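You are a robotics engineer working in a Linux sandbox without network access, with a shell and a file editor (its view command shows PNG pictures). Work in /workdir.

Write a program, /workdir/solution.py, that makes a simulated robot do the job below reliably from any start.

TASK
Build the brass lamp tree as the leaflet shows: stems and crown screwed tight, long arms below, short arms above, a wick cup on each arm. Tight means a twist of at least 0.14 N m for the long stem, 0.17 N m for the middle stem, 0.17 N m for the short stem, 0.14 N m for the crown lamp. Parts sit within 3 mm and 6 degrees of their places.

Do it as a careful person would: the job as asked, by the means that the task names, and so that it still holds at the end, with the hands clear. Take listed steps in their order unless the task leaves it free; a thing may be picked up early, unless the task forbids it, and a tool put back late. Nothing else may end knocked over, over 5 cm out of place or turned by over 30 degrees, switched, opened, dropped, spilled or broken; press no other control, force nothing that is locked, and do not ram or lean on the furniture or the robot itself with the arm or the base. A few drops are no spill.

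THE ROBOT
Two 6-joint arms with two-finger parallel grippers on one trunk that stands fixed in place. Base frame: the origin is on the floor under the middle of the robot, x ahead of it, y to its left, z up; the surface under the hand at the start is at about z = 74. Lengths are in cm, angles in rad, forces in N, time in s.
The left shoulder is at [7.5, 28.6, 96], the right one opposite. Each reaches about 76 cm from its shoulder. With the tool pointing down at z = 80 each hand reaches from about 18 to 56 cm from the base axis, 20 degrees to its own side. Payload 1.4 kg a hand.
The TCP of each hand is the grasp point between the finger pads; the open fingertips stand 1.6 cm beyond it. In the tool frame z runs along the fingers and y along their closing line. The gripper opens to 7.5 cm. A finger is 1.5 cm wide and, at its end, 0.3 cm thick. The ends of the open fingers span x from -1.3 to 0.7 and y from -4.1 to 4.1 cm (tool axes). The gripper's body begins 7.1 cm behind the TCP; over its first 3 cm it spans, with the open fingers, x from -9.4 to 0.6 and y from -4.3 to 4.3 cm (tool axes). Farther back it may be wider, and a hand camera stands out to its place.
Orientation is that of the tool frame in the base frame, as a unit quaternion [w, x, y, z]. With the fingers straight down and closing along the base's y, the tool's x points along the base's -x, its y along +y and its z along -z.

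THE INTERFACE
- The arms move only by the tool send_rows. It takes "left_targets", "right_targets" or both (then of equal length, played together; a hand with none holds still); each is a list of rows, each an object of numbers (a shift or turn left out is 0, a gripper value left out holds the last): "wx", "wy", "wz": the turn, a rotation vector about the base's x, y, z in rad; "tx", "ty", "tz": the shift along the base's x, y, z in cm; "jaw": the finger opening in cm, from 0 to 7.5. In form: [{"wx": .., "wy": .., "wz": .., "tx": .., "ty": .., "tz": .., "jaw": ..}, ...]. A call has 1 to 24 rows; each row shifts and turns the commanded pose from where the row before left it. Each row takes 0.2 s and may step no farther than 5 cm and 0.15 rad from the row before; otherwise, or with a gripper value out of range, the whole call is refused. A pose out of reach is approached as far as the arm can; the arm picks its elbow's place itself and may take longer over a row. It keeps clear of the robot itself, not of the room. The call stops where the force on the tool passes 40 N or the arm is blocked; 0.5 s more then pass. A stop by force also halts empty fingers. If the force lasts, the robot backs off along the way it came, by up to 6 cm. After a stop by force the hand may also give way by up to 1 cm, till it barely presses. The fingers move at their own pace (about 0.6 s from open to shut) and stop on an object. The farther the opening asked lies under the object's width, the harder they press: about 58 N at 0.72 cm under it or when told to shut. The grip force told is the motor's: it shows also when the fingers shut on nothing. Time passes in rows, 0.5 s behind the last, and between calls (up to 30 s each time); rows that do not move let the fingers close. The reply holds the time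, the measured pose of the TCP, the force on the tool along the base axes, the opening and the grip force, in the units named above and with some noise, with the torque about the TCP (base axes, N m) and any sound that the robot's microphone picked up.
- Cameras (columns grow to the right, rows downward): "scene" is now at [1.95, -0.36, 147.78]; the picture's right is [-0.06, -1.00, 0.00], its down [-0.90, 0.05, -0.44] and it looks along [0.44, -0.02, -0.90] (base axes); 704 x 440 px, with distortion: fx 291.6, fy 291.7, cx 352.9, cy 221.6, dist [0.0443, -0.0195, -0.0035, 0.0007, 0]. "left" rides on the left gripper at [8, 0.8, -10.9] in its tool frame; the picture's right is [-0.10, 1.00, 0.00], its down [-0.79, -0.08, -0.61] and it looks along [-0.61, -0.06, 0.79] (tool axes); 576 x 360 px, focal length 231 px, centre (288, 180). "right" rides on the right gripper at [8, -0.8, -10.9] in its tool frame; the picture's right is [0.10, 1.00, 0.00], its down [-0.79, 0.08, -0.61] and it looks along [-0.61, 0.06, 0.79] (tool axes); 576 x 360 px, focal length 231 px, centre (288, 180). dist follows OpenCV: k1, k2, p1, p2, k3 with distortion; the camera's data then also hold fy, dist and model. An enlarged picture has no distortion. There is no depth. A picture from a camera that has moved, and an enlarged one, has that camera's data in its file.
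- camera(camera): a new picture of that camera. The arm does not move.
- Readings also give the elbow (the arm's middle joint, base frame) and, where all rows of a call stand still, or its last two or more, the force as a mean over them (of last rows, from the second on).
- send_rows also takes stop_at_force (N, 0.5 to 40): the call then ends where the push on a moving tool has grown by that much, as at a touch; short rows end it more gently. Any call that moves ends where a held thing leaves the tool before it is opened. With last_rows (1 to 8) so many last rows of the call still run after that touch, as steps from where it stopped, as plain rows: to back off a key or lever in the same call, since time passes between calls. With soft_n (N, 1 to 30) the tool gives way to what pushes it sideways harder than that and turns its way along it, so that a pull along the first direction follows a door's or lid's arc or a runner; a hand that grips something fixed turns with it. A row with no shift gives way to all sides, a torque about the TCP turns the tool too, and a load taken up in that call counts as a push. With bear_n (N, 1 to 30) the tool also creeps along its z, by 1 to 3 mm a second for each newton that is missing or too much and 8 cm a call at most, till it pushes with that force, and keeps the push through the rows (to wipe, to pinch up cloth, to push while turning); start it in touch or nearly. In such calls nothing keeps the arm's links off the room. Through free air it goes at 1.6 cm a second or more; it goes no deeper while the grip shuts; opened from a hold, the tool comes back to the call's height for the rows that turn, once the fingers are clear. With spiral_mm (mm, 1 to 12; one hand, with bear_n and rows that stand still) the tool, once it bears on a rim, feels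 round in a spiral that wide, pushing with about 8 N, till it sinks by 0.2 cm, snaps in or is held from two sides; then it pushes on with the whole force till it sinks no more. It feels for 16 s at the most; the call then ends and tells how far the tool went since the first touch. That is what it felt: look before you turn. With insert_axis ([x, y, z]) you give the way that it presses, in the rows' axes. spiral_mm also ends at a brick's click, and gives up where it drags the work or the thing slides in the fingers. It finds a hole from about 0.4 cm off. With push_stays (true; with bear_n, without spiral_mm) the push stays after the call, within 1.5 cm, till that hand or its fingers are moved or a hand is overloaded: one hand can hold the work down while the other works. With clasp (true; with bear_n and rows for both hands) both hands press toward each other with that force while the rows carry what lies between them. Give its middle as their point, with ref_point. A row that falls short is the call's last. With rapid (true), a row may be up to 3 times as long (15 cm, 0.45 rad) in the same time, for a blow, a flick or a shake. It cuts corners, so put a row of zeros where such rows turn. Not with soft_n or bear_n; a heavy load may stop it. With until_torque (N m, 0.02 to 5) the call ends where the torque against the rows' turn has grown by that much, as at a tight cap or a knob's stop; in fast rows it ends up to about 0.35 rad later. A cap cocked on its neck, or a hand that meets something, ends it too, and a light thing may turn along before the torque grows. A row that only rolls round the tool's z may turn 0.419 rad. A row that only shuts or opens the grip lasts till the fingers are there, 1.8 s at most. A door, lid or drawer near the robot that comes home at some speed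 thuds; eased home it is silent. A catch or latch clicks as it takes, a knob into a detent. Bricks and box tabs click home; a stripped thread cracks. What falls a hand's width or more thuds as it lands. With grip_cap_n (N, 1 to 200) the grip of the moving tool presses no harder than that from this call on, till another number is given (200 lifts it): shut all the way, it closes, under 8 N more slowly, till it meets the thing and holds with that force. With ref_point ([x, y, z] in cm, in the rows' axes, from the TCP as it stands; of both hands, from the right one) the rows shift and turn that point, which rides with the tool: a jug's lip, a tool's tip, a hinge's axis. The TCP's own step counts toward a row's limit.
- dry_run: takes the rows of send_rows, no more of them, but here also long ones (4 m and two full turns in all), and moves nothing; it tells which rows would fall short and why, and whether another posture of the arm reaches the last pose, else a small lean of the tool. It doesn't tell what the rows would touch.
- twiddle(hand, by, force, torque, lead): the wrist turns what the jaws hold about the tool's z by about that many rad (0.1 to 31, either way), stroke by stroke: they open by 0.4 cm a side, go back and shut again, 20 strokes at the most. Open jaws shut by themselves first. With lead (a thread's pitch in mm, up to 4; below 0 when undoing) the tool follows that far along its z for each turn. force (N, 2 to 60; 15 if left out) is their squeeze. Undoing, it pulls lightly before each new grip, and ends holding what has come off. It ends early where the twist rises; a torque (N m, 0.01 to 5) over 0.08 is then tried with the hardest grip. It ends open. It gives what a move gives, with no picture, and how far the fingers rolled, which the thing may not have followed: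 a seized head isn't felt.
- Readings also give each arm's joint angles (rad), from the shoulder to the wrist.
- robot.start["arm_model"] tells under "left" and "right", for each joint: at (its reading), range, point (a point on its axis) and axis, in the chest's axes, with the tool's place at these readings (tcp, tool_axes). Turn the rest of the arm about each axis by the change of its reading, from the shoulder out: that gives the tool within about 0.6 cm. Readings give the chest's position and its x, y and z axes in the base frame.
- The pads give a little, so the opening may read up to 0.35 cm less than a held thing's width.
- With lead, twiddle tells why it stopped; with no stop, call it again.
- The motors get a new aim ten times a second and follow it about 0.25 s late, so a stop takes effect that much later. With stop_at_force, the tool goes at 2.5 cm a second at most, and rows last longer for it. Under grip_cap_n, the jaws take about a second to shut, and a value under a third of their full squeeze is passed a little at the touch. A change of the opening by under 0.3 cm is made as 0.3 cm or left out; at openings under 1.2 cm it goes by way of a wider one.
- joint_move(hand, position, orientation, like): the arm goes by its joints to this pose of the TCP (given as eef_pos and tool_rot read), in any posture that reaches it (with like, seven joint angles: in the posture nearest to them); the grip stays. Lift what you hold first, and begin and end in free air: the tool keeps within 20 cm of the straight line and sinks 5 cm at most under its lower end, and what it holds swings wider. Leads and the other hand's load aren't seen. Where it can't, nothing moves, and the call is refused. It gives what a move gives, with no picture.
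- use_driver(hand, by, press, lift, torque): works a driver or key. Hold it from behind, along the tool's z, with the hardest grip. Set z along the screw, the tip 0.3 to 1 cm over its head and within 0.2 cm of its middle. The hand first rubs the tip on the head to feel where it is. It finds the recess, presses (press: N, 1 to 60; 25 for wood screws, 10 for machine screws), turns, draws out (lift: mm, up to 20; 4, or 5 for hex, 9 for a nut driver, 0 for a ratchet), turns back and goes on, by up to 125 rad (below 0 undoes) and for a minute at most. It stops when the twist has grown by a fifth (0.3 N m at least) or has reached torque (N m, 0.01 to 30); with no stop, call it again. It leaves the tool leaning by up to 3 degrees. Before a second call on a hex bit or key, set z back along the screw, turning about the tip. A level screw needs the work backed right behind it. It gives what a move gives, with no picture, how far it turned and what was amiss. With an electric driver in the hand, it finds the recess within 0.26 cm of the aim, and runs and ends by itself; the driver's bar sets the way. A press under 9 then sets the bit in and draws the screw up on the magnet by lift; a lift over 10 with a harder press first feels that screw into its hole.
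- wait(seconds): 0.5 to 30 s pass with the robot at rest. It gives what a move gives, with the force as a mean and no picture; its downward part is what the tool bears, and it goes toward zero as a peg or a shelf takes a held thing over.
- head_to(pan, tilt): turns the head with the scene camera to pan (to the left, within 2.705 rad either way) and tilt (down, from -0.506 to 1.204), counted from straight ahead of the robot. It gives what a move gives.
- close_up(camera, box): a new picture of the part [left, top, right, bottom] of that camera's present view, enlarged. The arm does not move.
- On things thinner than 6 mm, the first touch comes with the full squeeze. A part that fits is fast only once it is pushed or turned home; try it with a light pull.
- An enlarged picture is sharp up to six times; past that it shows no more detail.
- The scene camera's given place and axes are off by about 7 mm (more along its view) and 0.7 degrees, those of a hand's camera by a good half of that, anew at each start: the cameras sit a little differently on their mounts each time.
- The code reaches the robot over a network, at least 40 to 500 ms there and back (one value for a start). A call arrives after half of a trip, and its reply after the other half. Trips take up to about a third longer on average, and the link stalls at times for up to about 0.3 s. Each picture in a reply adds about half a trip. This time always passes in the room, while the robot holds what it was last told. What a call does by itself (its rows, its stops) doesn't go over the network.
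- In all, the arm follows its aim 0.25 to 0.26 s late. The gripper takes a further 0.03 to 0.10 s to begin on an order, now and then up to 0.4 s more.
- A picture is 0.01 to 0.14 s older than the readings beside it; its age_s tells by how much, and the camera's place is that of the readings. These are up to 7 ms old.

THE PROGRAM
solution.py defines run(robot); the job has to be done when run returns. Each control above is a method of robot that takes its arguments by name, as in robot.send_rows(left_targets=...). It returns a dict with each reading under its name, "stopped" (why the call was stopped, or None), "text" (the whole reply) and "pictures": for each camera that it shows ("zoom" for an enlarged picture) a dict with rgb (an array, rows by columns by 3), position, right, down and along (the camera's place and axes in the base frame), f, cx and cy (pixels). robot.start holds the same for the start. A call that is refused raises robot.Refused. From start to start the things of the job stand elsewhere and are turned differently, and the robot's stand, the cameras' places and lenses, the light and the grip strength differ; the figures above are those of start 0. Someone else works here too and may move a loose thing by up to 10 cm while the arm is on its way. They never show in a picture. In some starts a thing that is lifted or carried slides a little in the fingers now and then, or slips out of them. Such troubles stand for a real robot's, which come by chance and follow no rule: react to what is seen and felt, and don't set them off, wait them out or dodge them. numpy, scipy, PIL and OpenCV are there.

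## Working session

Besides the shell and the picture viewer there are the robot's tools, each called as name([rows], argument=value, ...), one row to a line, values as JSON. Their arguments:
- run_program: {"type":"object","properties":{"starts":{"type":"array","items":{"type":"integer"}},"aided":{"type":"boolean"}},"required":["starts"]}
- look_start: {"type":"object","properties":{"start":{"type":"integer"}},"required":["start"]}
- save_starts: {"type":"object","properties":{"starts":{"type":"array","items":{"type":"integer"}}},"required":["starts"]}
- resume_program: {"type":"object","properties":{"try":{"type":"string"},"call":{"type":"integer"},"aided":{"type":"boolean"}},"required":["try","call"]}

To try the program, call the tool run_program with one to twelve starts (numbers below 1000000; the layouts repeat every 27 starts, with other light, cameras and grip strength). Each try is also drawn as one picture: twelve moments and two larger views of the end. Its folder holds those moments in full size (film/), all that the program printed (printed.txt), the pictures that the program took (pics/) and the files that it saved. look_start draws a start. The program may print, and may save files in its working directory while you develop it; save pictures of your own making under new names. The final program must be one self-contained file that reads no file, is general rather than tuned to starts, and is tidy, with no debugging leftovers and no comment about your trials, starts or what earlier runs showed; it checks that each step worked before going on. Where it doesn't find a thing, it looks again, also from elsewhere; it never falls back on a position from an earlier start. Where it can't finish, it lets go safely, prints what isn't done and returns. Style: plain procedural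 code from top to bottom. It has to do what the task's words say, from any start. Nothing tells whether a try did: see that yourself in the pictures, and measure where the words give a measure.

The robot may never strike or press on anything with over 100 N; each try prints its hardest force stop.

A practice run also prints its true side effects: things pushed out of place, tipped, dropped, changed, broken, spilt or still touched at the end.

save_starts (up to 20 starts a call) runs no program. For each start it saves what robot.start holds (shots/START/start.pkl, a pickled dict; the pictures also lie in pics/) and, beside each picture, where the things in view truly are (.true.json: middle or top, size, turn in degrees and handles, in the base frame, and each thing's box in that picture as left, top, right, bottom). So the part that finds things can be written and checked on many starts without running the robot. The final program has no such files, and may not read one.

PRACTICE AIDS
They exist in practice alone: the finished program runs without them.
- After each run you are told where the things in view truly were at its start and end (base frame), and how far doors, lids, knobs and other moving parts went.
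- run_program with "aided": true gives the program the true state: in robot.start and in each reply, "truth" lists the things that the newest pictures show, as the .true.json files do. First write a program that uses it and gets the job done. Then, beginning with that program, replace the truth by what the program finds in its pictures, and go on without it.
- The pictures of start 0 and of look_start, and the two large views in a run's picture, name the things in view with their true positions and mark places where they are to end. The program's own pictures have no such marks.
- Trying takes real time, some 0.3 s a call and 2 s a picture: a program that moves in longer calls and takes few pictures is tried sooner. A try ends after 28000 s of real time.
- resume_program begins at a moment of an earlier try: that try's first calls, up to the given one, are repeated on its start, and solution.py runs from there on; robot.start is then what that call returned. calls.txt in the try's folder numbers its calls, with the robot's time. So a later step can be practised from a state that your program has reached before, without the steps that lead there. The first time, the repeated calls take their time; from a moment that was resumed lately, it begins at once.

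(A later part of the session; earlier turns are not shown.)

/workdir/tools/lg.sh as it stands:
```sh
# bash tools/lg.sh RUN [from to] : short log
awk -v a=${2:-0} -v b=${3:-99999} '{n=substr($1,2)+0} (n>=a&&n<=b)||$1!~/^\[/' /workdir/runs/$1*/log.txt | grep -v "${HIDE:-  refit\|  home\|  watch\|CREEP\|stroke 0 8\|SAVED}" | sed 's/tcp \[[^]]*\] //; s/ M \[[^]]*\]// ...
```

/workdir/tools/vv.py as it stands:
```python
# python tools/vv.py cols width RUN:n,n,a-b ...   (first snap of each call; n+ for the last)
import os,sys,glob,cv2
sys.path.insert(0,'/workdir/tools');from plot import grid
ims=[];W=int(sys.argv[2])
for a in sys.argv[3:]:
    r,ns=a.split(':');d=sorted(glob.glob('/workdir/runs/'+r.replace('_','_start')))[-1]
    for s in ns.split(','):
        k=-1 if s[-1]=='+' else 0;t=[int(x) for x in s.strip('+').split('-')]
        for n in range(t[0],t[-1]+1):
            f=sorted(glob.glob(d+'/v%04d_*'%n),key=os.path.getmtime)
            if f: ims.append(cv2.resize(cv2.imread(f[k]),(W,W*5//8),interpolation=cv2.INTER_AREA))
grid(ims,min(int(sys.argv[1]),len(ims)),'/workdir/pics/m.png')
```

View /workdir/pics/m.png

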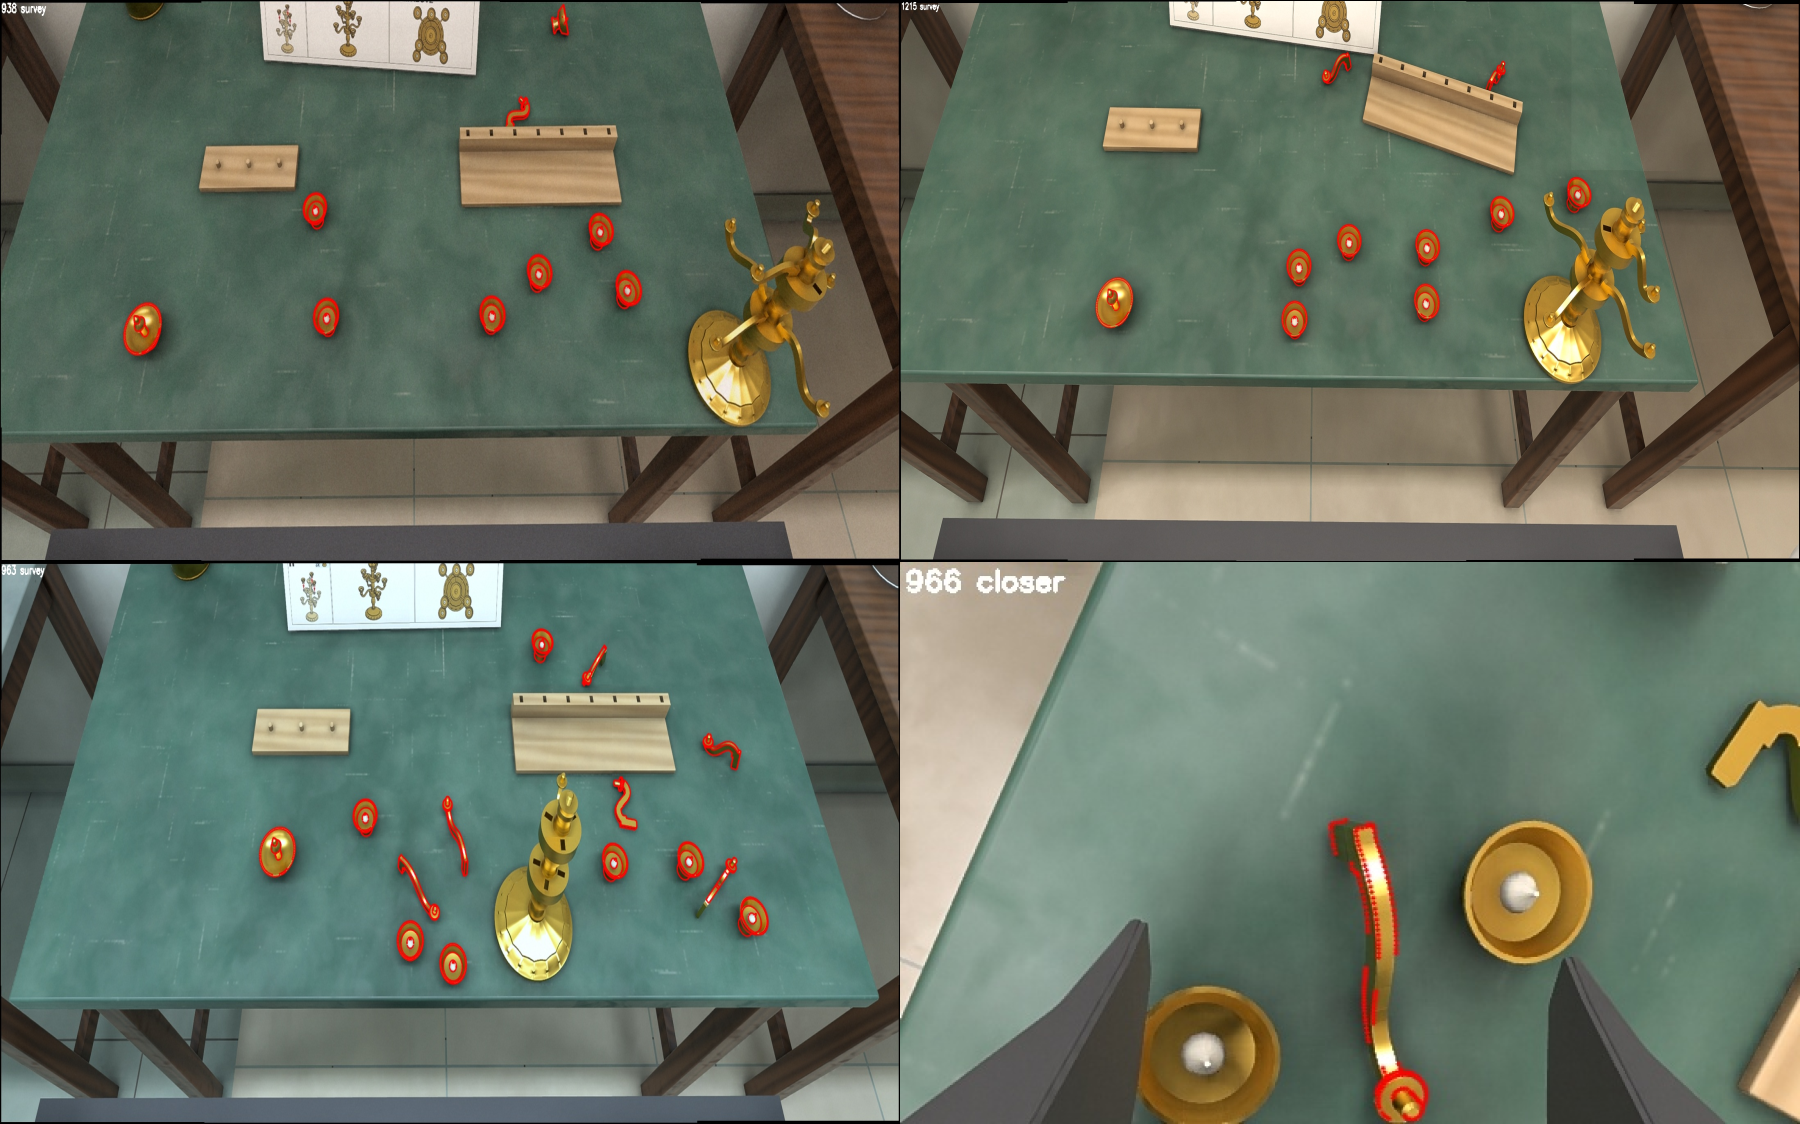

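```bash
cd /workdir && export HIDE='SAVED\|restate' W=150; bash tools/lg.sh 032_start68 53 64; bash tools/lg.sh 032_start77 127 153; bash tools/lg.sh 032_start77 191 207; python tools/vv.py 3 600 032_68:53-64 032_77:128-153 032_77:192-204; cat src/60_motion.py
```

```text
[53 85s] SITE right [ 34.4 -48.1] D 33.0 crowd 1.4 cost 11.6
[53 85s] PICK the cup right [ 78.2 -30.4 75.5] up 1.00 w 3.71 lean 62 cost 5.85
[53 85s] NOPATH 1
[57 98s] CREEP right [ 1.2 -0. 0.8]
[57 98s] thing cup 1 0.72 first 0.72 n 1 [-0.1 0. 0. ] [-0. 6. 5.]
[58 100s] home 1 [ 3.5 -13.2 -11.2] -> [1. 1.9 1.7] [ 0. -3. 4.]
[59 100s] CREEP right [-0.7 -0.3 -0.2]
[59 100s] thing cup 1 0.68 first 0.67 n 2 [-0.8 -0.6 -1.9] [-0. 2. 30.]
[60 102s] home 1 [ 3.2 -1.1 -11.6] -> [ 1.3 -0.8 2.1] [ 2. -5. -0.]
[63 106s] home 2 [ 1.6 -1.4 -1.6] -> [ 0.3 -0.6 -0.1] [ 9. 7. 14.]
[64 108s] jaw 0.0
[64 108s] TROUBLE the fingers missed the cup
 [53. -9. 75.]]
[127 198s] thing cup 1 0.88 first 0.89 n 1 [-0.1 -0.4 0.6] [1. 6. 0.]
[127 198s] PICK the cup right [ 75. -40.1 75.5] up 1.00 w 3.90 lean 49 cost 4.85
[129 204s] NOPATH 1
[132 211s] thing cup 1 0.73 first 0.78 n 1 [ 4.7 -3.6 2. ] [-1. -0. 1.]
[139 222s] home 7 [ 9.9 -8.2 4.8] -> [12.6 -2.7 24.9] [ -6. -58. 5.]
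[140 222s] thing cup 1 0.74 first 0.78 n 1 [ 1.3 -4.4 2.7] [-1. -1. 11.]
[147 237s] home 7 [14.3 -7.1 16. ] -> [ -2.2 1.5 -13.2] [12. 35. 4.]
[152 247s] home 4 [15. -3.6 24.9] -> [ 9.7 -2.8 19. ] [ -6. -34. 1.]
[153 249s] jaw 0.0
[153 249s] TROUBLE the fingers missed the cup
[191 305s] refit cam left 0.81 [ 1.7 1.2 -0.9] [-1. 0. 1.]
[191 305s] PICK the cup right [ 76.1 -40.6 75.5] up 1.00 w 3.64 lean 61 cost 5.45
[195 316s] CREEP right [-1.1 -0.9 -0. ]
[195 316s] thing cup 1 0.70 first 0.39 n 2 [-0.7 3.9 -3.6] [-0. 7. 4.]
[200 323s] home 5 [ 5.9 0.2 -6.9] -> [ 1.5 -0. 2.2] [-11. -8. -4.]
[201 323s] thing cup 1 0.76 first 0.77 n 1 [ 0.3 -1.5 0.3] [3. 0. 9.]
[202 325s] home 1 [ 5.1 -4.7 -8.7] -> [-0.1 -0.2 1.8] [ 3. -2. 5.]
[204 328s] home 1 [ 0.9 -1.1 1.4] -> [-0. -0.9 0.3] [2. 1. 2.]
[205 330s] jaw 3.33
[206 332s] home 0 [-1.3 -0.1 -1.6] -> [-1.3 -0.1 -1.6] [ 1. 6. -1.]
[207 332s] thing cup 1 0.71 first 0.74 n 1 [-2.7 0.9 -2.6] [-45. -48. 76.]
[207 332s] SET DOWN [ 33.9 -50.8 74. ] up 1.00
# ---------------------------------------------------------------- moving the arms
# An arm's errors are the offsets of its joints' readings, the shift and turn of its shoulder, and how much
# each joint sags. Besides, friction leaves each joint short of its aim by bias + way * friction, which is
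# added to the aims and learnt anew from every move.

USUAL_ERRORS = np.r_[0, 0, 0, 0, 0, -0.01, 0, 0, -0.1, 0, -0.013, 0, 0, 2.2e-4, 0.4e-4, 5.4e-4, 8e-4, 0]
ERROR_SPREADS = np.r_[0.007, 0.004, 0.005, 0.04, 0.03, 0.04, 1.4, 1, 0.3, 0.004, 0.005, 0.015, np.full(6, 1e-4)]
FRICTION = np.array([0.0075, 0.0045, 0.005, 0.017, 0.014, 0.0135])
FRICTION_BY_LEVER = np.array([0, 5.2e-4, 5.5e-4, 2e-4, 6e-4, 0])
USUAL_BIAS = np.array([0, -0.003, -0.0035, -0.001, 0, 0.003])
STIFFNESS = np.array([7000, 7000, 7000, 950, 900, 1000])
JOINT_SCATTER = np.array([0.002, 0.0025, 0.003, 0.002, 0.0015, 0.002])
PARKED = {side: np.array([1.5 * sign, 0, 1.55, 1.3, 0, 0]) for side, sign in SIDE.items()}


def check(worked, trouble):
    """A step that fails raises RuntimeError; the robot then looks again and plans anew."""
    if not worked:
        raise RuntimeError(trouble)


def read_joints(reply, side):
    """Joint angles, made finer with the tool pose that is read beside them."""
    j, s = reply[side + "_joint angles"], SIDE[side]
    q = np.array([-s * j[0], j[1], j[3], j[4], s * (j[5] - np.pi / 2), -s * j[6]])
    T = pose(Rotation.from_quat(np.roll(reply[side + "_tool_rot"], -1)).as_matrix(), reply[side + "_eef_pos"])
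    weights = np.repeat([0.06, 0.6], 3)
    J = jacobian(SHOULDERS[side], q) * weights[:, None]
    return q + np.linalg.solve(J.T @ J + np.eye(6), J.T @ (weights * difference(T, forward(SHOULDERS[side], q))))


def jacobian_at(base, q, point):
    """How the joints move and turn a point of the tool."""
    J = jacobian(base, q)
    J[:3] += np.cross(J[3:].T, forward(base, q)[:3, :3] @ point).T
    return J


def sag_levers(q):
    return -jacobian_at(np.eye(4), q, (-4, 0, -9))[2]


def make_hand(robot, side):
    """A hand is the frame of its tool, with all that is known of its arm."""
    hand = {"robot": robot, "side": side, "parent": None, "held": None, "errors": USUAL_ERRORS.copy(),
            "bias": np.zeros(6), "friction": np.zeros(6), "reply": robot.start,
            "aim": forward(SHOULDERS[side], read_joints(robot.start, side))}
    hand["camera"] = {"T": camera_mount(side), "parent": hand, "name": side, "lens": robot.start["pictures"][side]}
    reset_base(hand)
    return hand


def reset_base(hand):
    """Drops the correction that pictures gave for the place where the hand was."""
    hand["base"] = nudged(SHOULDERS[hand["side"]], hand["errors"][6:12])
    take_readings(hand, hand["reply"])


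def take_readings(hand, reply):
    read = read_joints(reply, hand["side"])
    offset = hand["errors"][:6] + hand["errors"][12:] * sag_levers(read)
    hand.update(q=read + offset, offset=offset, jaw=reply[hand["side"] + "_gripper_width"], reply=reply)
    hand["T"] = forward(hand["base"], hand["q"])
    arm = carry_balls(inverse(hand["T"]), arm_balls(hand["base"], hand["q"]))
    hand["shape"] = ball_shape(np.vstack([gripper_balls(hand["jaw"]), arm]))


def learn_errors(hand, sightings):
    """Fits the arm's errors to sightings: joint readings, the tool's true pose and its covariance."""
    for _ in range(5):
        errors = hand["errors"]
        base = nudged(SHOULDERS[hand["side"]], errors[6:12])
        hessian = np.diag(ERROR_SPREADS ** -2)
        gradient = hessian @ (USUAL_ERRORS - errors)
        for read, T, covariance in sightings:
            q = read + errors[:6] + errors[12:] * sag_levers(read)
            J, by_base = jacobian(base, q), np.eye(6)
            by_base[:3, 3:] = np.cross(np.eye(3), T[:3, 3] - base[:3, 3]).T
            A = np.hstack([J, by_base, J * sag_levers(read)])
            miss = difference(T, forward(base, q))
            weight = np.linalg.inv(2 * covariance + np.diag(np.repeat([0.07, 0.003], 3) ** 2))
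            weight /= np.sqrt(1 + miss @ weight @ miss / 12)
            hessian, gradient = hessian + A.T @ weight @ A, gradient + A.T @ weight @ miss
        hand["errors"] = errors + np.linalg.solve(hessian, gradient)
    reset_base(hand)


def joint_room(hand, q):
    """How far the nearest joint is from the end of its range, or from folding the hand onto the upper arm."""
    room = np.array(np.minimum(q - hand["offset"] - LOWEST, HIGHEST + hand["offset"] - q).min(-1))
    folded = (room > 0) & (q[..., 2] + q[..., 3] > 2.8)
    if folded.any():
        frames = links(hand["base"], q[folded])
        outmost = apply(inverse(frames[1]) @ frames[-1], OUTMOST[:, :3])
        gap = norm(outmost - np.maximum(outmost[..., 2:], 0) * UP) - OUTMOST[:, 3]
        room[folded] = np.minimum(room[folded], (gap.min(-1) - 6.5) / 20)
    return room


def send(hand, steps, **options):
    """Sends the tool's aim through poses, and the jaws to openings. Tells why it was stopped, if it was."""
    for first in range(0, len(steps), 24):
        rows, aim = [], hand["aim"]
        for step in steps[first:first + 24]:
            if np.ndim(step):
                rows.append(dict(zip(("tx", "ty", "tz", "wx", "wy", "wz"), difference(step, aim).tolist())))
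                aim = step
            else:
                rows.append({"jaw": float(step)})
        take_readings(hand, hand["robot"].send_rows(**{hand["side"] + "_targets": rows}, **options))
        if hand["reply"]["stopped"] or "out of reach" in hand["reply"]["text"]:
            hand["aim"] = forward(SHOULDERS[hand["side"]], hand["q"] - hand["offset"])
            return hand["reply"]["stopped"] or "out of reach"
        hand["aim"] = aim
    return None


def restate_aim(hand):
    """Gives the arm its aim as a whole pose, since stops and many small steps leave it known only roughly."""
    if joint_room(hand, joints_for(SHOULDERS[hand["side"]], hand["aim"]) + hand["offset"]) > 0.08:
        quaternion = np.roll(Rotation.from_matrix(hand["aim"][:3, :3]).as_quat(), 1)
        with suppress(hand["robot"].Refused):
            take_readings(hand, hand["robot"].joint_move(hand=hand["side"], position=hand["aim"][:3, 3].tolist(), orientation=quaternion.tolist(),
                                                         like=hand["reply"][hand["side"] + "_joint angles"]))


def aims_through(hand, corners, pace=1.0):
    """Aims of the tool, a row apart, that take the joints' aims along straight lines through these corners."""
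    base, aims = SHOULDERS[hand["side"]], []
    corners = np.clip([joints_for(base, hand["aim"]), *(corners - hand["offset"])], LOWEST - [0, 0, 0.05, 0, 0, 0], HIGHEST)
    for a, b in zip(corners, corners[1:]):
        J = jacobian(base, np.linspace(a, b, 9))
        count = int(max(norm(J[:, :3] @ (b - a)).max() / 4.6, norm(J[:, 3:] @ (b - a)).max() / 0.14) / pace) + 1
        aims += list(forward(base, np.linspace(a, b, count + 1)[1:]))
    return aims


def droop(hand, q, carrying=True):
    """How far the aims must lie from the joints to bear the arm and its load."""
    weight = WEIGHTS[hand["held"]["kind"]] * carrying if hand["held"] else 0
    return USUAL_BIAS + hand["bias"] + weight * jacobian(hand["base"], q)[2] / STIFFNESS


def follow(hand, path, pace=1.0, free=True, carrying=True, before=(), after=(), may_stop=False, **options):
    """Moves the joints through a path, making up for their friction; free says that the tool touches nothing."""
    corners, here, way = [], hand["q"], np.full(6, np.nan)
    for q in path:
        last_way, way = way, np.sign(q - here) * (abs(q - here) > 0.0005)
        lag = droop(hand, q, carrying) + way * (FRICTION + FRICTION_BY_LEVER * abs(sag_levers(q)) + hand["friction"])
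        if np.any(way != last_way):
            corners.append(here + lag)
        corners.append(q + lag)
        last, here = here, q
    aims = aims_through(hand, corners, pace)
    stopped = send(hand, [*before, *aims, *after] + aims[-1:] * (1 + (abs(here - last).max() > 0.05)), rapid=pace > 1, **options)
    check(may_stop or not stopped, "the " + hand["side"] + " arm was stopped: " + str(stopped))
    check(may_stop or abs(here - hand["q"]).max() < 0.25, "the " + hand["side"] + " arm does not follow")
    if free:
        surprise = np.clip(here - hand["q"], -0.03, 0.03) * abs(way) * 0.65
        surprise += 0.003 * way * (way * (hand["q"] - last) < np.minimum(0.0015, 0.4 * abs(here - last)))
        friction = np.clip(hand["friction"] + 0.3 * surprise * way, -0.006, 0.012)
        hand["bias"] = np.clip(hand["bias"] + surprise - way * (friction - hand["friction"]), -0.06, 0.06)
        hand["friction"] = friction


def glide(hand, goal, pace=0.3, **options):
    """Takes the tool straight to a pose."""
    step = difference(goal, hand["T"])
    count = int(max(norm(step[:3]) / 2, norm(step[3:]) / 0.13)) + 1
    follow(hand, [joints_for(hand["base"], nudged(hand["T"], step * (k + 1) / count)) for k in range(count)], pace, **options)


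def set_jaws(hand, jaw, **options):
    """Aims the joints at where they stand, so that the arm neither presses nor springs, and moves the jaws."""
    aims = aims_through(hand, [hand["q"] + droop(hand, hand["q"], False)])
    send(hand, [*aims, aims[-1], jaw], **options)


def home_in(hand, goal, point=(0, 0, 0), within=(0.08, 0.08, 0.12), turned_within=0.012, tries=7):
    """Brings the tool to a pose, most exactly at that point of it, by the joints that do it best."""
    weights = 1 / np.r_[within, np.full(3, turned_within)]
    choices = (np.arange(1, 64)[:, None] >> np.arange(6)) % 2
    for _ in range(tries):
        miss = weights * difference(goal @ shift(*point), hand["T"] @ shift(*point))
        if norm(miss[:3]) < 1 and norm(miss[3:]) < 2:
            break
        J = weights[:, None] * jacobian_at(hand["base"], hand["q"], point)
        steps = np.linalg.pinv(J * choices[:, None], 1e-3) @ miss
        cost = norm(steps @ J.T - miss) ** 2 + choices @ (0.3 * (norm(J.T) * JOINT_SCATTER) ** 2 + 0.02)
        follow(hand, [hand["q"] + np.clip(steps[np.argmin(cost)], -0.2, 0.2)])
```

View /workdir/pics/m.png

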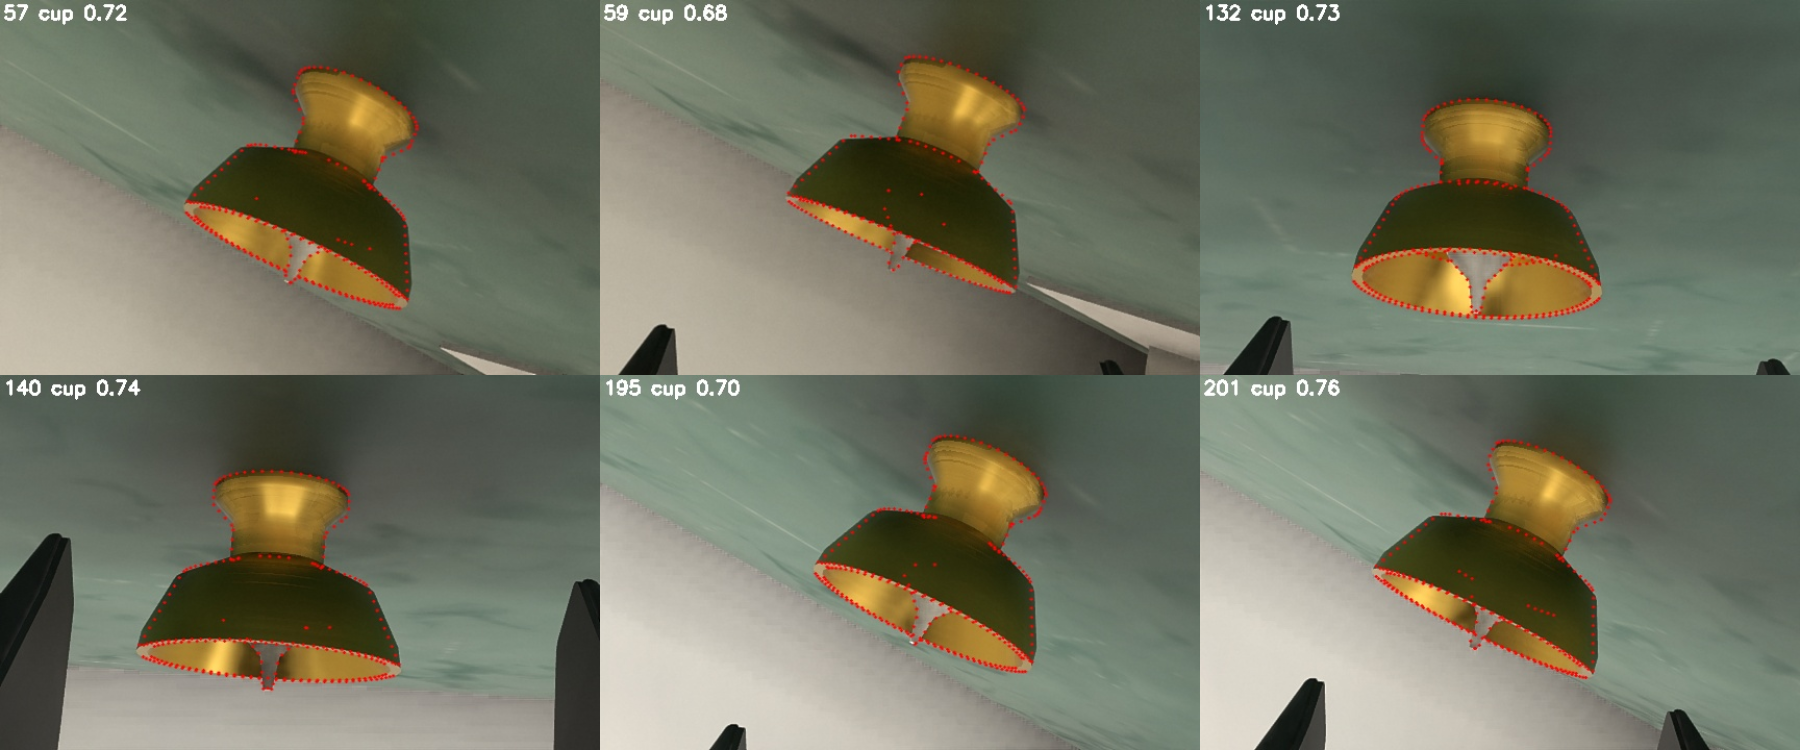

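```bash
cd /workdir && cat tools/st.py; python tools/st.py 032 | cut -c1-170 | head -70
```

```text
# python tools/st.py RUNPREFIX... : outcome of each pick
import sys,glob,re,collections
rows=[]
for p in sys.argv[1:]:
  for f in sorted(glob.glob('/workdir/runs/'+p+'*/log.txt')):
    cur=None
    for l in open(f):
        m=re.match(r'\[(\d+) .*PICK the (.*) (left|right) .* up (\S+) w (\S+) lean (\S+) cost (\S+)',l)
        if m: cur=dict(run=f.split('/')[3][:11].replace('start',''),n=int(m[1]),kind=m[2],up=float(m[4]),w=float(m[5]),lean=int(m[6]),cost=float(m[7]),jaw=None,what='',trouble='');rows.append(cur)
        elif cur and not cur['trouble']:
            m=re.search(r'\]   jaw (\S+)',l)
            if m: cur['jaw']=float(m[1])
            if 'SET DOWN' in l: cur['what']='down '+l.split()[-1][:3]
            if 'INSERT' in l: cur['what']='insert'
            if 'TROUBLE' in l and 'no grasp' not in l: cur['trouble']=re.sub(r'the \w+ arm was stopped: stopped in|\(.*hand\):|;.*','',l.split('TROUBLE')[1].strip())
if __name__=='__main__':
    c=collections.defaultdict(list)
    for r in rows:
        k=r['kind'].split()[-1]
        c[(k,('face' if r['w']<.52 else 'pin' if r['w']<.62 else 'disc' if abs(r['w']-1.49)<.04 else 'edge')+(' flat' if r['up']<.7 else '') if k=='arm' else (r['jaw'] or 0)>3.7 if k=='cup' else '',r['what'][:8] if k=='arm' else '')].append(r)
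    for k in sorted(c,key=str): print(k,len(c[k]),[(r['run'],r['n'],r['trouble'][-28:]) for r in c[k] if r['trouble']])
('arm', 'disc', '') 4 [('032_66', 741, 'rm is not before the fingers'), ('032_77', 1168, 'long arm is not where it was'), ('032_77', 1448, 'long arm is not where it was')
('arm', 'disc', 'down 0.9') 9 []
('arm', 'edge flat', '') 2 [('032_72', 804, ' fingers missed the long arm'), ('032_74', 976, 'fingers missed the short arm')]
('arm', 'edge flat', 'down 0.0') 9 []
('arm', 'face flat', 'down 0.9') 1 []
('arm', 'face', '') 16 [('032_72', 748, 'long arm is not where it was'), ('032_72', 1161, 'hort arm is not where it was'), ('032_72', 1223, 'hort arm is not where it was'
('arm', 'face', 'down 0.9') 25 [('032_75', 757, ' not stay as it was set down')]
('arm', 'face', 'insert') 77 [('032_77', 740, 'the long arm does not go in')]
('arm', 'pin flat', 'down 0.9') 9 []
('arm', 'pin', '') 1 [('032_68', 881, 'fingers missed the short arm')]
('arm', 'pin', 'down 0.9') 2 []
('crown', '', '') 16 [('032_74', 1248, 'the held thing left the tool'), ('032_76', 918, 'the crown slipped')]
('cup', False, '') 40 [('032_68', 53, 'the fingers missed the cup'), ('032_74', 1553, 'the held thing left the tool'), ('032_75', 1335, 'the cup is not where it was'), ('
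('cup', True, '') 43 [('032_67', 1213, 'he cup does not come to hand')]
('foot', '', '') 14 [('032_72', 95, ' row 18  the arm was blocked'), ('032_72', 174, ' row 19  the arm was blocked')]
('hub', '', '') 33 [('032_66', 341, 'slot hub is not where it was'), ('032_74', 377, 'the held thing left the tool')]
('stem', '', '') 63 [('032_69', 137, 'the long stem does not go in'), ('032_74', 476, 'the held thing left the tool'), ('032_76', 229, 'the held thing left the tool')]
```

```bash
cd /workdir && for s in 66 67 74 75 76; do echo == $s; grep 'TROUBLE\|PICK\|SWEEP\|SURVEY\|SET DOWN' runs/032_start$s/log.txt | sed 's/np.float64//g; s/array//g; s/  */ /g' | grep -B1 -A2 'TROUBLE' | cut -c1-120; done
```

```text
== 66
[341 560s] PICK the three-slot hub left [40.6 35.5 74.9] up 1.00 w 5.00 lean 3 cost 0.01
[344 566s] TROUBLE the three-slot hub is not where it was
[379 604s] SURVEY ['three-slot hub'] [('three-slot hub', ([46., 32., 75.]), (0.95))] []
[382 610s] PICK the three-slot hub left [45.7 32.1 74.9] up 1.00 w 5.00 lean 1 cost 0.03
--
[741 1144s] PICK the long arm right [71.7 1.4 75.4] up 0.99 w 1.50 lean 56 cost 3.34
[750 1160s] TROUBLE the long arm is not before the fingers
[787 1206s] SURVEY ['long arm'] [('long arm', ([72., 1., 75.]), (0.9))] []
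[794 1218s] PICK the long arm left [71.6 1.4 75.6] up 0.99 w 1.50 lean 57 cost 4.04
== 67
[1253 2506s] SWEEP cup [ 78.4 -35.4 75.5] [-5. -6.3 0. ] lean 56
[1270 2550s] TROUBLE the cup does not come to hand
[1316 2615s] SURVEY ['cup'] [('cup', ([ 76., -40., 76.]), (0.86))] [[84. 50. 75.]]
[1319 2630s] PICK the cup right [ 68.2 -12.5 75.5] up 1.00 w 3.90 lean 47 cost 0.54
== 74
[377 692s] PICK the three-slot hub right [24.2 16. 74.9] up 1.00 w 5.00 lean 27 cost 0.09
[390 719s] TROUBLE the right arm was stopped: stopped in row 8 (right hand): the held thing left the tool; the commanded
[433 764s] SURVEY ['three-slot hub'] [('three-slot hub', ([24., 16., 75.]), (0.93))] [[80. 53. 75.]]
[436 774s] PICK the three-slot hub right [24.1 15.9 74.9] up 1.00 w 5.00 lean 20 cost 0.19
[476 832s] PICK the short stem right [39. 8. 75.] up 0.02 w 2.16 lean 20 cost 0.59
[491 862s] TROUBLE the right arm was stopped: stopped in row 6 (right hand): the held thing left the tool; the commanded
[532 901s] SURVEY ['short stem'] [('short stem', ([46., 5., 75.]), (0.82))] [[80. 53. 75.]]
[535 912s] PICK the short stem left [46.1 4.6 75.2] up 0.06 w 2.16 lean 18 cost 2.28
--
[659 1148s] PICK the long arm right [ 43.6 -10.9 75.4] up 0.99 w 0.50 lean 5 cost 0.08
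[669 1168s] TROUBLE the right arm was stopped: stopped in row 8 (right hand): the held thing left the tool; the commande
[714 1218s] SURVEY ['long arm'] [('long arm', ([ 42., -13., 75.]), (0.78))] [[80. 53. 75.]]
[717 1229s] PICK the long arm right [ 41.9 -12.9 74.7] up 0.01 w 0.90 lean 15 cost 4.78
--
[976 1607s] PICK the short arm right [ 46.2 -53.6 74.5] up 0.00 w 2.74 lean 10 cost 4.81
[989 1628s] TROUBLE the fingers missed the short arm
[1033 1679s] SURVEY ['short arm'] [('short arm', ([ 43., -51., 75.]), (0.8))] [[80. 53. 75.]]
[1036 1688s] PICK the short arm right [ 42.5 -51.4 74.6] up 0.04 w 2.94 lean 11 cost 4.67
--
[1262 2016s] SET DOWN [35.9 2.9 74. ] up 1.00
[1265 2027s] TROUBLE the left arm was stopped: stopped in row 8 (left hand): the held thing left the tool; the commanded
[1310 2077s] SURVEY ['crown', 'cup'] [('crown', ([56., 19., 77.]), (0.75)), ('cup', ([ 32., -26., 75.]), (0.94))] [[80. 
[1317 2096s] PICK the crown left [55.8 19.4 76.5] up 0.59 w 5.60 lean 11 cost 1.44
--
[1553 2511s] PICK the cup right [ 56.8 -11.3 75.5] up 1.00 w 3.90 lean 26 cost 0.22
[1567 2534s] TROUBLE the right arm was stopped: stopped in row 8 (right hand): the held thing left the tool; the command
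[1612 2585s] SURVEY ['cup'] [('cup', ([59., -7., 76.]), (0.71))] [[80. 53. 75.]]
[1616 2597s] PICK the cup right [ 32.6 -48.9 75.5] up 1.00 w 3.90 lean 0 cost 0.00
== 75
[701 1130s] PICK the long arm right [68.9 -7.1 75.4] up 0.99 w 0.50 lean 50 cost 2.28
[707 1146s] TROUBLE the long arm is not where it was
[749 1187s] SURVEY ['long arm'] [('long arm', ([68., -9., 75.]), (0.8))] [[84. 48. 75.]]
[757 1208s] PICK the short arm left [59.3 -6.4 75.2] up 0.96 w 0.50 lean 47 cost 1.40
[770 1229s] SET DOWN [39.4 -8.7 75.7] up 0.97
[778 1241s] TROUBLE the short arm did not stay as it was set down
[823 1289s] SURVEY ['short arm'] [('short arm', ([41., -6., 75.]), (0.82))] [[84. 48. 75.]]
[827 1299s] SWEEP long arm [68.5 -9.1 74.5] [-7.6 -2.5 0. ] lean 42
[843 1332s] TROUBLE the long arm does not come to hand
[884 1372s] SURVEY ['long arm'] [('long arm', ([ 62., -11., 75.]), (0.8))] [[84. 48. 75.]]
[892 1393s] PICK the long arm right [ 62.1 -11.4 74.6] up 0.01 w 0.49 lean 53 cost 4.03
--
[1335 2065s] PICK the cup right [ 46.1 -23.6 75.6] up 1.00 w 3.90 lean 4 cost 0.00
[1338 2070s] TROUBLE the cup is not where it was
[1384 2124s] SURVEY ['cup'] [('cup', ([ 41., -17., 75.]), (0.92))] [[84. 48. 75.]]
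[1387 2132s] PICK the cup right [ 47. -17.6 75.5] up 1.00 w 3.90 lean 4 cost 0.00
== 76
[229 438s] PICK the middle stem right [36.2 12.1 75.2] up -0.05 w 2.36 lean 28 cost 0.31
[242 468s] TROUBLE the right arm was stopped: stopped in row 8 (right hand): the held thing left the tool; the commanded
[283 516s] SURVEY ['middle stem'] [('middle stem', ([37., 13., 75.]), (0.77))] [[84. 39. 75.]]
[286 530s] PICK the middle stem right [37.2 12.6 75.1] up -0.04 w 2.36 lean 24 cost 0.33
--
[918 1680s] PICK the crown left [67.4 22.6 76.8] up 1.00 w 5.60 lean 46 cost 1.44
[929 1702s] TROUBLE the crown slipped
[974 1762s] SURVEY ['crown'] [('crown', ([68., 23., 77.]), (0.8))] [[84. 39. 75.]]
[996 1822s] PICK the crown left [67.6 22.6 76.8] up 1.00 w 5.60 lean 47 cost 1.54
```

```bash
cd /workdir && export HIDE='SAVED\|restate\|CREEP' W=150; bash tools/lg.sh 032_start75 702 707; bash tools/lg.sh 032_start75 770 778; bash tools/lg.sh 032_start66 742 750; bash tools/lg.sh 032_start76 919 929; grep 'PICK\|SET DOWN' runs/032_start75/log.txt | head -16 | cut -c1-120; python tools/vv.py 3 600 032_75:707,773-778 032_66:742-750 032_76:921-929
```

```text
[704 1140s] NOPATH 1
[707 1146s] thing long arm 1 0.09 first 0.05 n 3 [0. 0. 0.] [0. 0. 0.]
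[707 1146s] TROUBLE the long arm is not where it was
[770 1229s] thing short arm 1 0.83 first 0.84 n 1 [-0.9 -0.3 -0.3] [17. -0. -7.]
[770 1229s] SET DOWN [39.4 -8.7 75.7] up 0.97
[773 1233s] thing short arm 1 0.74 first 0.74 n 1 [-0.4 -0.2 0. ] [ 2. -7. 1.]
[774 1235s] home 0 [-1.4 -0.1 -0. ] -> [-1.4 -0.1 -0. ] [-1. 1. 2.]
[778 1241s] thing short arm 1 0.11 first 0.06 n 3 [0. 0. 0.] [0. 0. 0.]
[778 1241s] TROUBLE the short arm did not stay as it was set down
[743 1151s] NOPATH 1
[746 1157s] thing long arm 1 0.81 first 0.82 n 1 [-0. -1.3 -0.4] [-11. -2. -1.]
[749 1160s] home 3 [ -0.7 -0.3 -12.3] -> [0.3 1. 1. ] [-9. -4. -6.]
[750 1160s] thing long arm 1 0.46 first 0.47 n 2 [ 1.6 -1.9 0.8] [ -7. -6. -46.]
[750 1160s] TROUBLE the long arm is not before the fingers
[921 1690s] thing crown 1 0.69 first 0.73 n 1 [ 2.1 4.1 -0.7] [ 2. 3. -0.]
[922 1692s] home 1 [ 1. 4.7 -13.5] -> [-0.8 0.6 1.3] [4. 3. 1.]
[923 1692s] thing crown 1 0.68 first 0.68 n 2 [-0.6 -0. -0.4] [1. 3. 0.]
[924 1694s] home 1 [ -1.4 0.6 -11.2] -> [0.8 0.8 3.2] [ 2. -8. 1.]
[926 1697s] home 1 [ 3. -1. -0.] -> [-0.5 0.8 -0.3] [2. 3. 4.]
[927 1699s] jaw 5.47
[928 1702s] home 0 [-2.5 0.5 -2.6] -> [-2.5 0.5 -2.6] [ 1. 13. 0.]
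[929 1702s] thing crown 1 0.10 first 0.11 n 33 [0. 0. 0.] [0. 0. 0.]
[929 1702s] TROUBLE the crown slipped
[54 72s] PICK the cup right [ 42.7 -40.1  75.5] up 1.00 w 3.90 lean 2 cost 1.06
[64 89s] SET DOWN [35.4  0.  74. ] up 1.00
[73 103s] PICK the cup right [ 33.4 -32.2  75.5] up 1.00 w 3.90 lean 11 cost 1.12
[84 116s] SET DOWN [46.1 -9.  74. ] up 1.00
[92 129s] PICK the cup right [ 43.4 -51.7  75.5] up 1.00 w 3.90 lean 1 cost 1.04
[103 144s] SET DOWN [ 46.1 -23.9  74. ] up 1.00
[111 156s] PICK the foot right [47.5  1.8 76.4] up 1.00 w 2.58 lean 18 cost 0.03
[122 172s] SET DOWN [ 35. -41.  74.] up 1.00
[132 193s] PICK the long stem left [61.3 25.9 75.2] up -0.11 w 2.78 lean 22 cost 2.34
[147 214s] SET DOWN [48.8 15.3 75.7] up -0.10
[157 231s] PICK the long stem right [48.5 11.2 75.6] up -0.00 w 2.78 lean 47 cost 0.35
[246 403s] PICK the four-slot hub right [66.8  0.5 74.9] up 1.00 w 5.40 lean 54 cost 0.45
[313 484s] PICK the middle stem right [32.7  6.6 75.2] up -0.06 w 2.36 lean 19 cost 0.34
[406 665s] PICK the three-slot hub left [54.5 32.2 74.9] up 1.00 w 5.00 lean 10 cost 1.15
[416 681s] SET DOWN [41.4 -3.6 74. ] up 1.00
[425 695s] PICK the three-slot hub right [41.2 -3.7 75.1] up 1.00 w 5.00 lean 0 cost 0.00
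```

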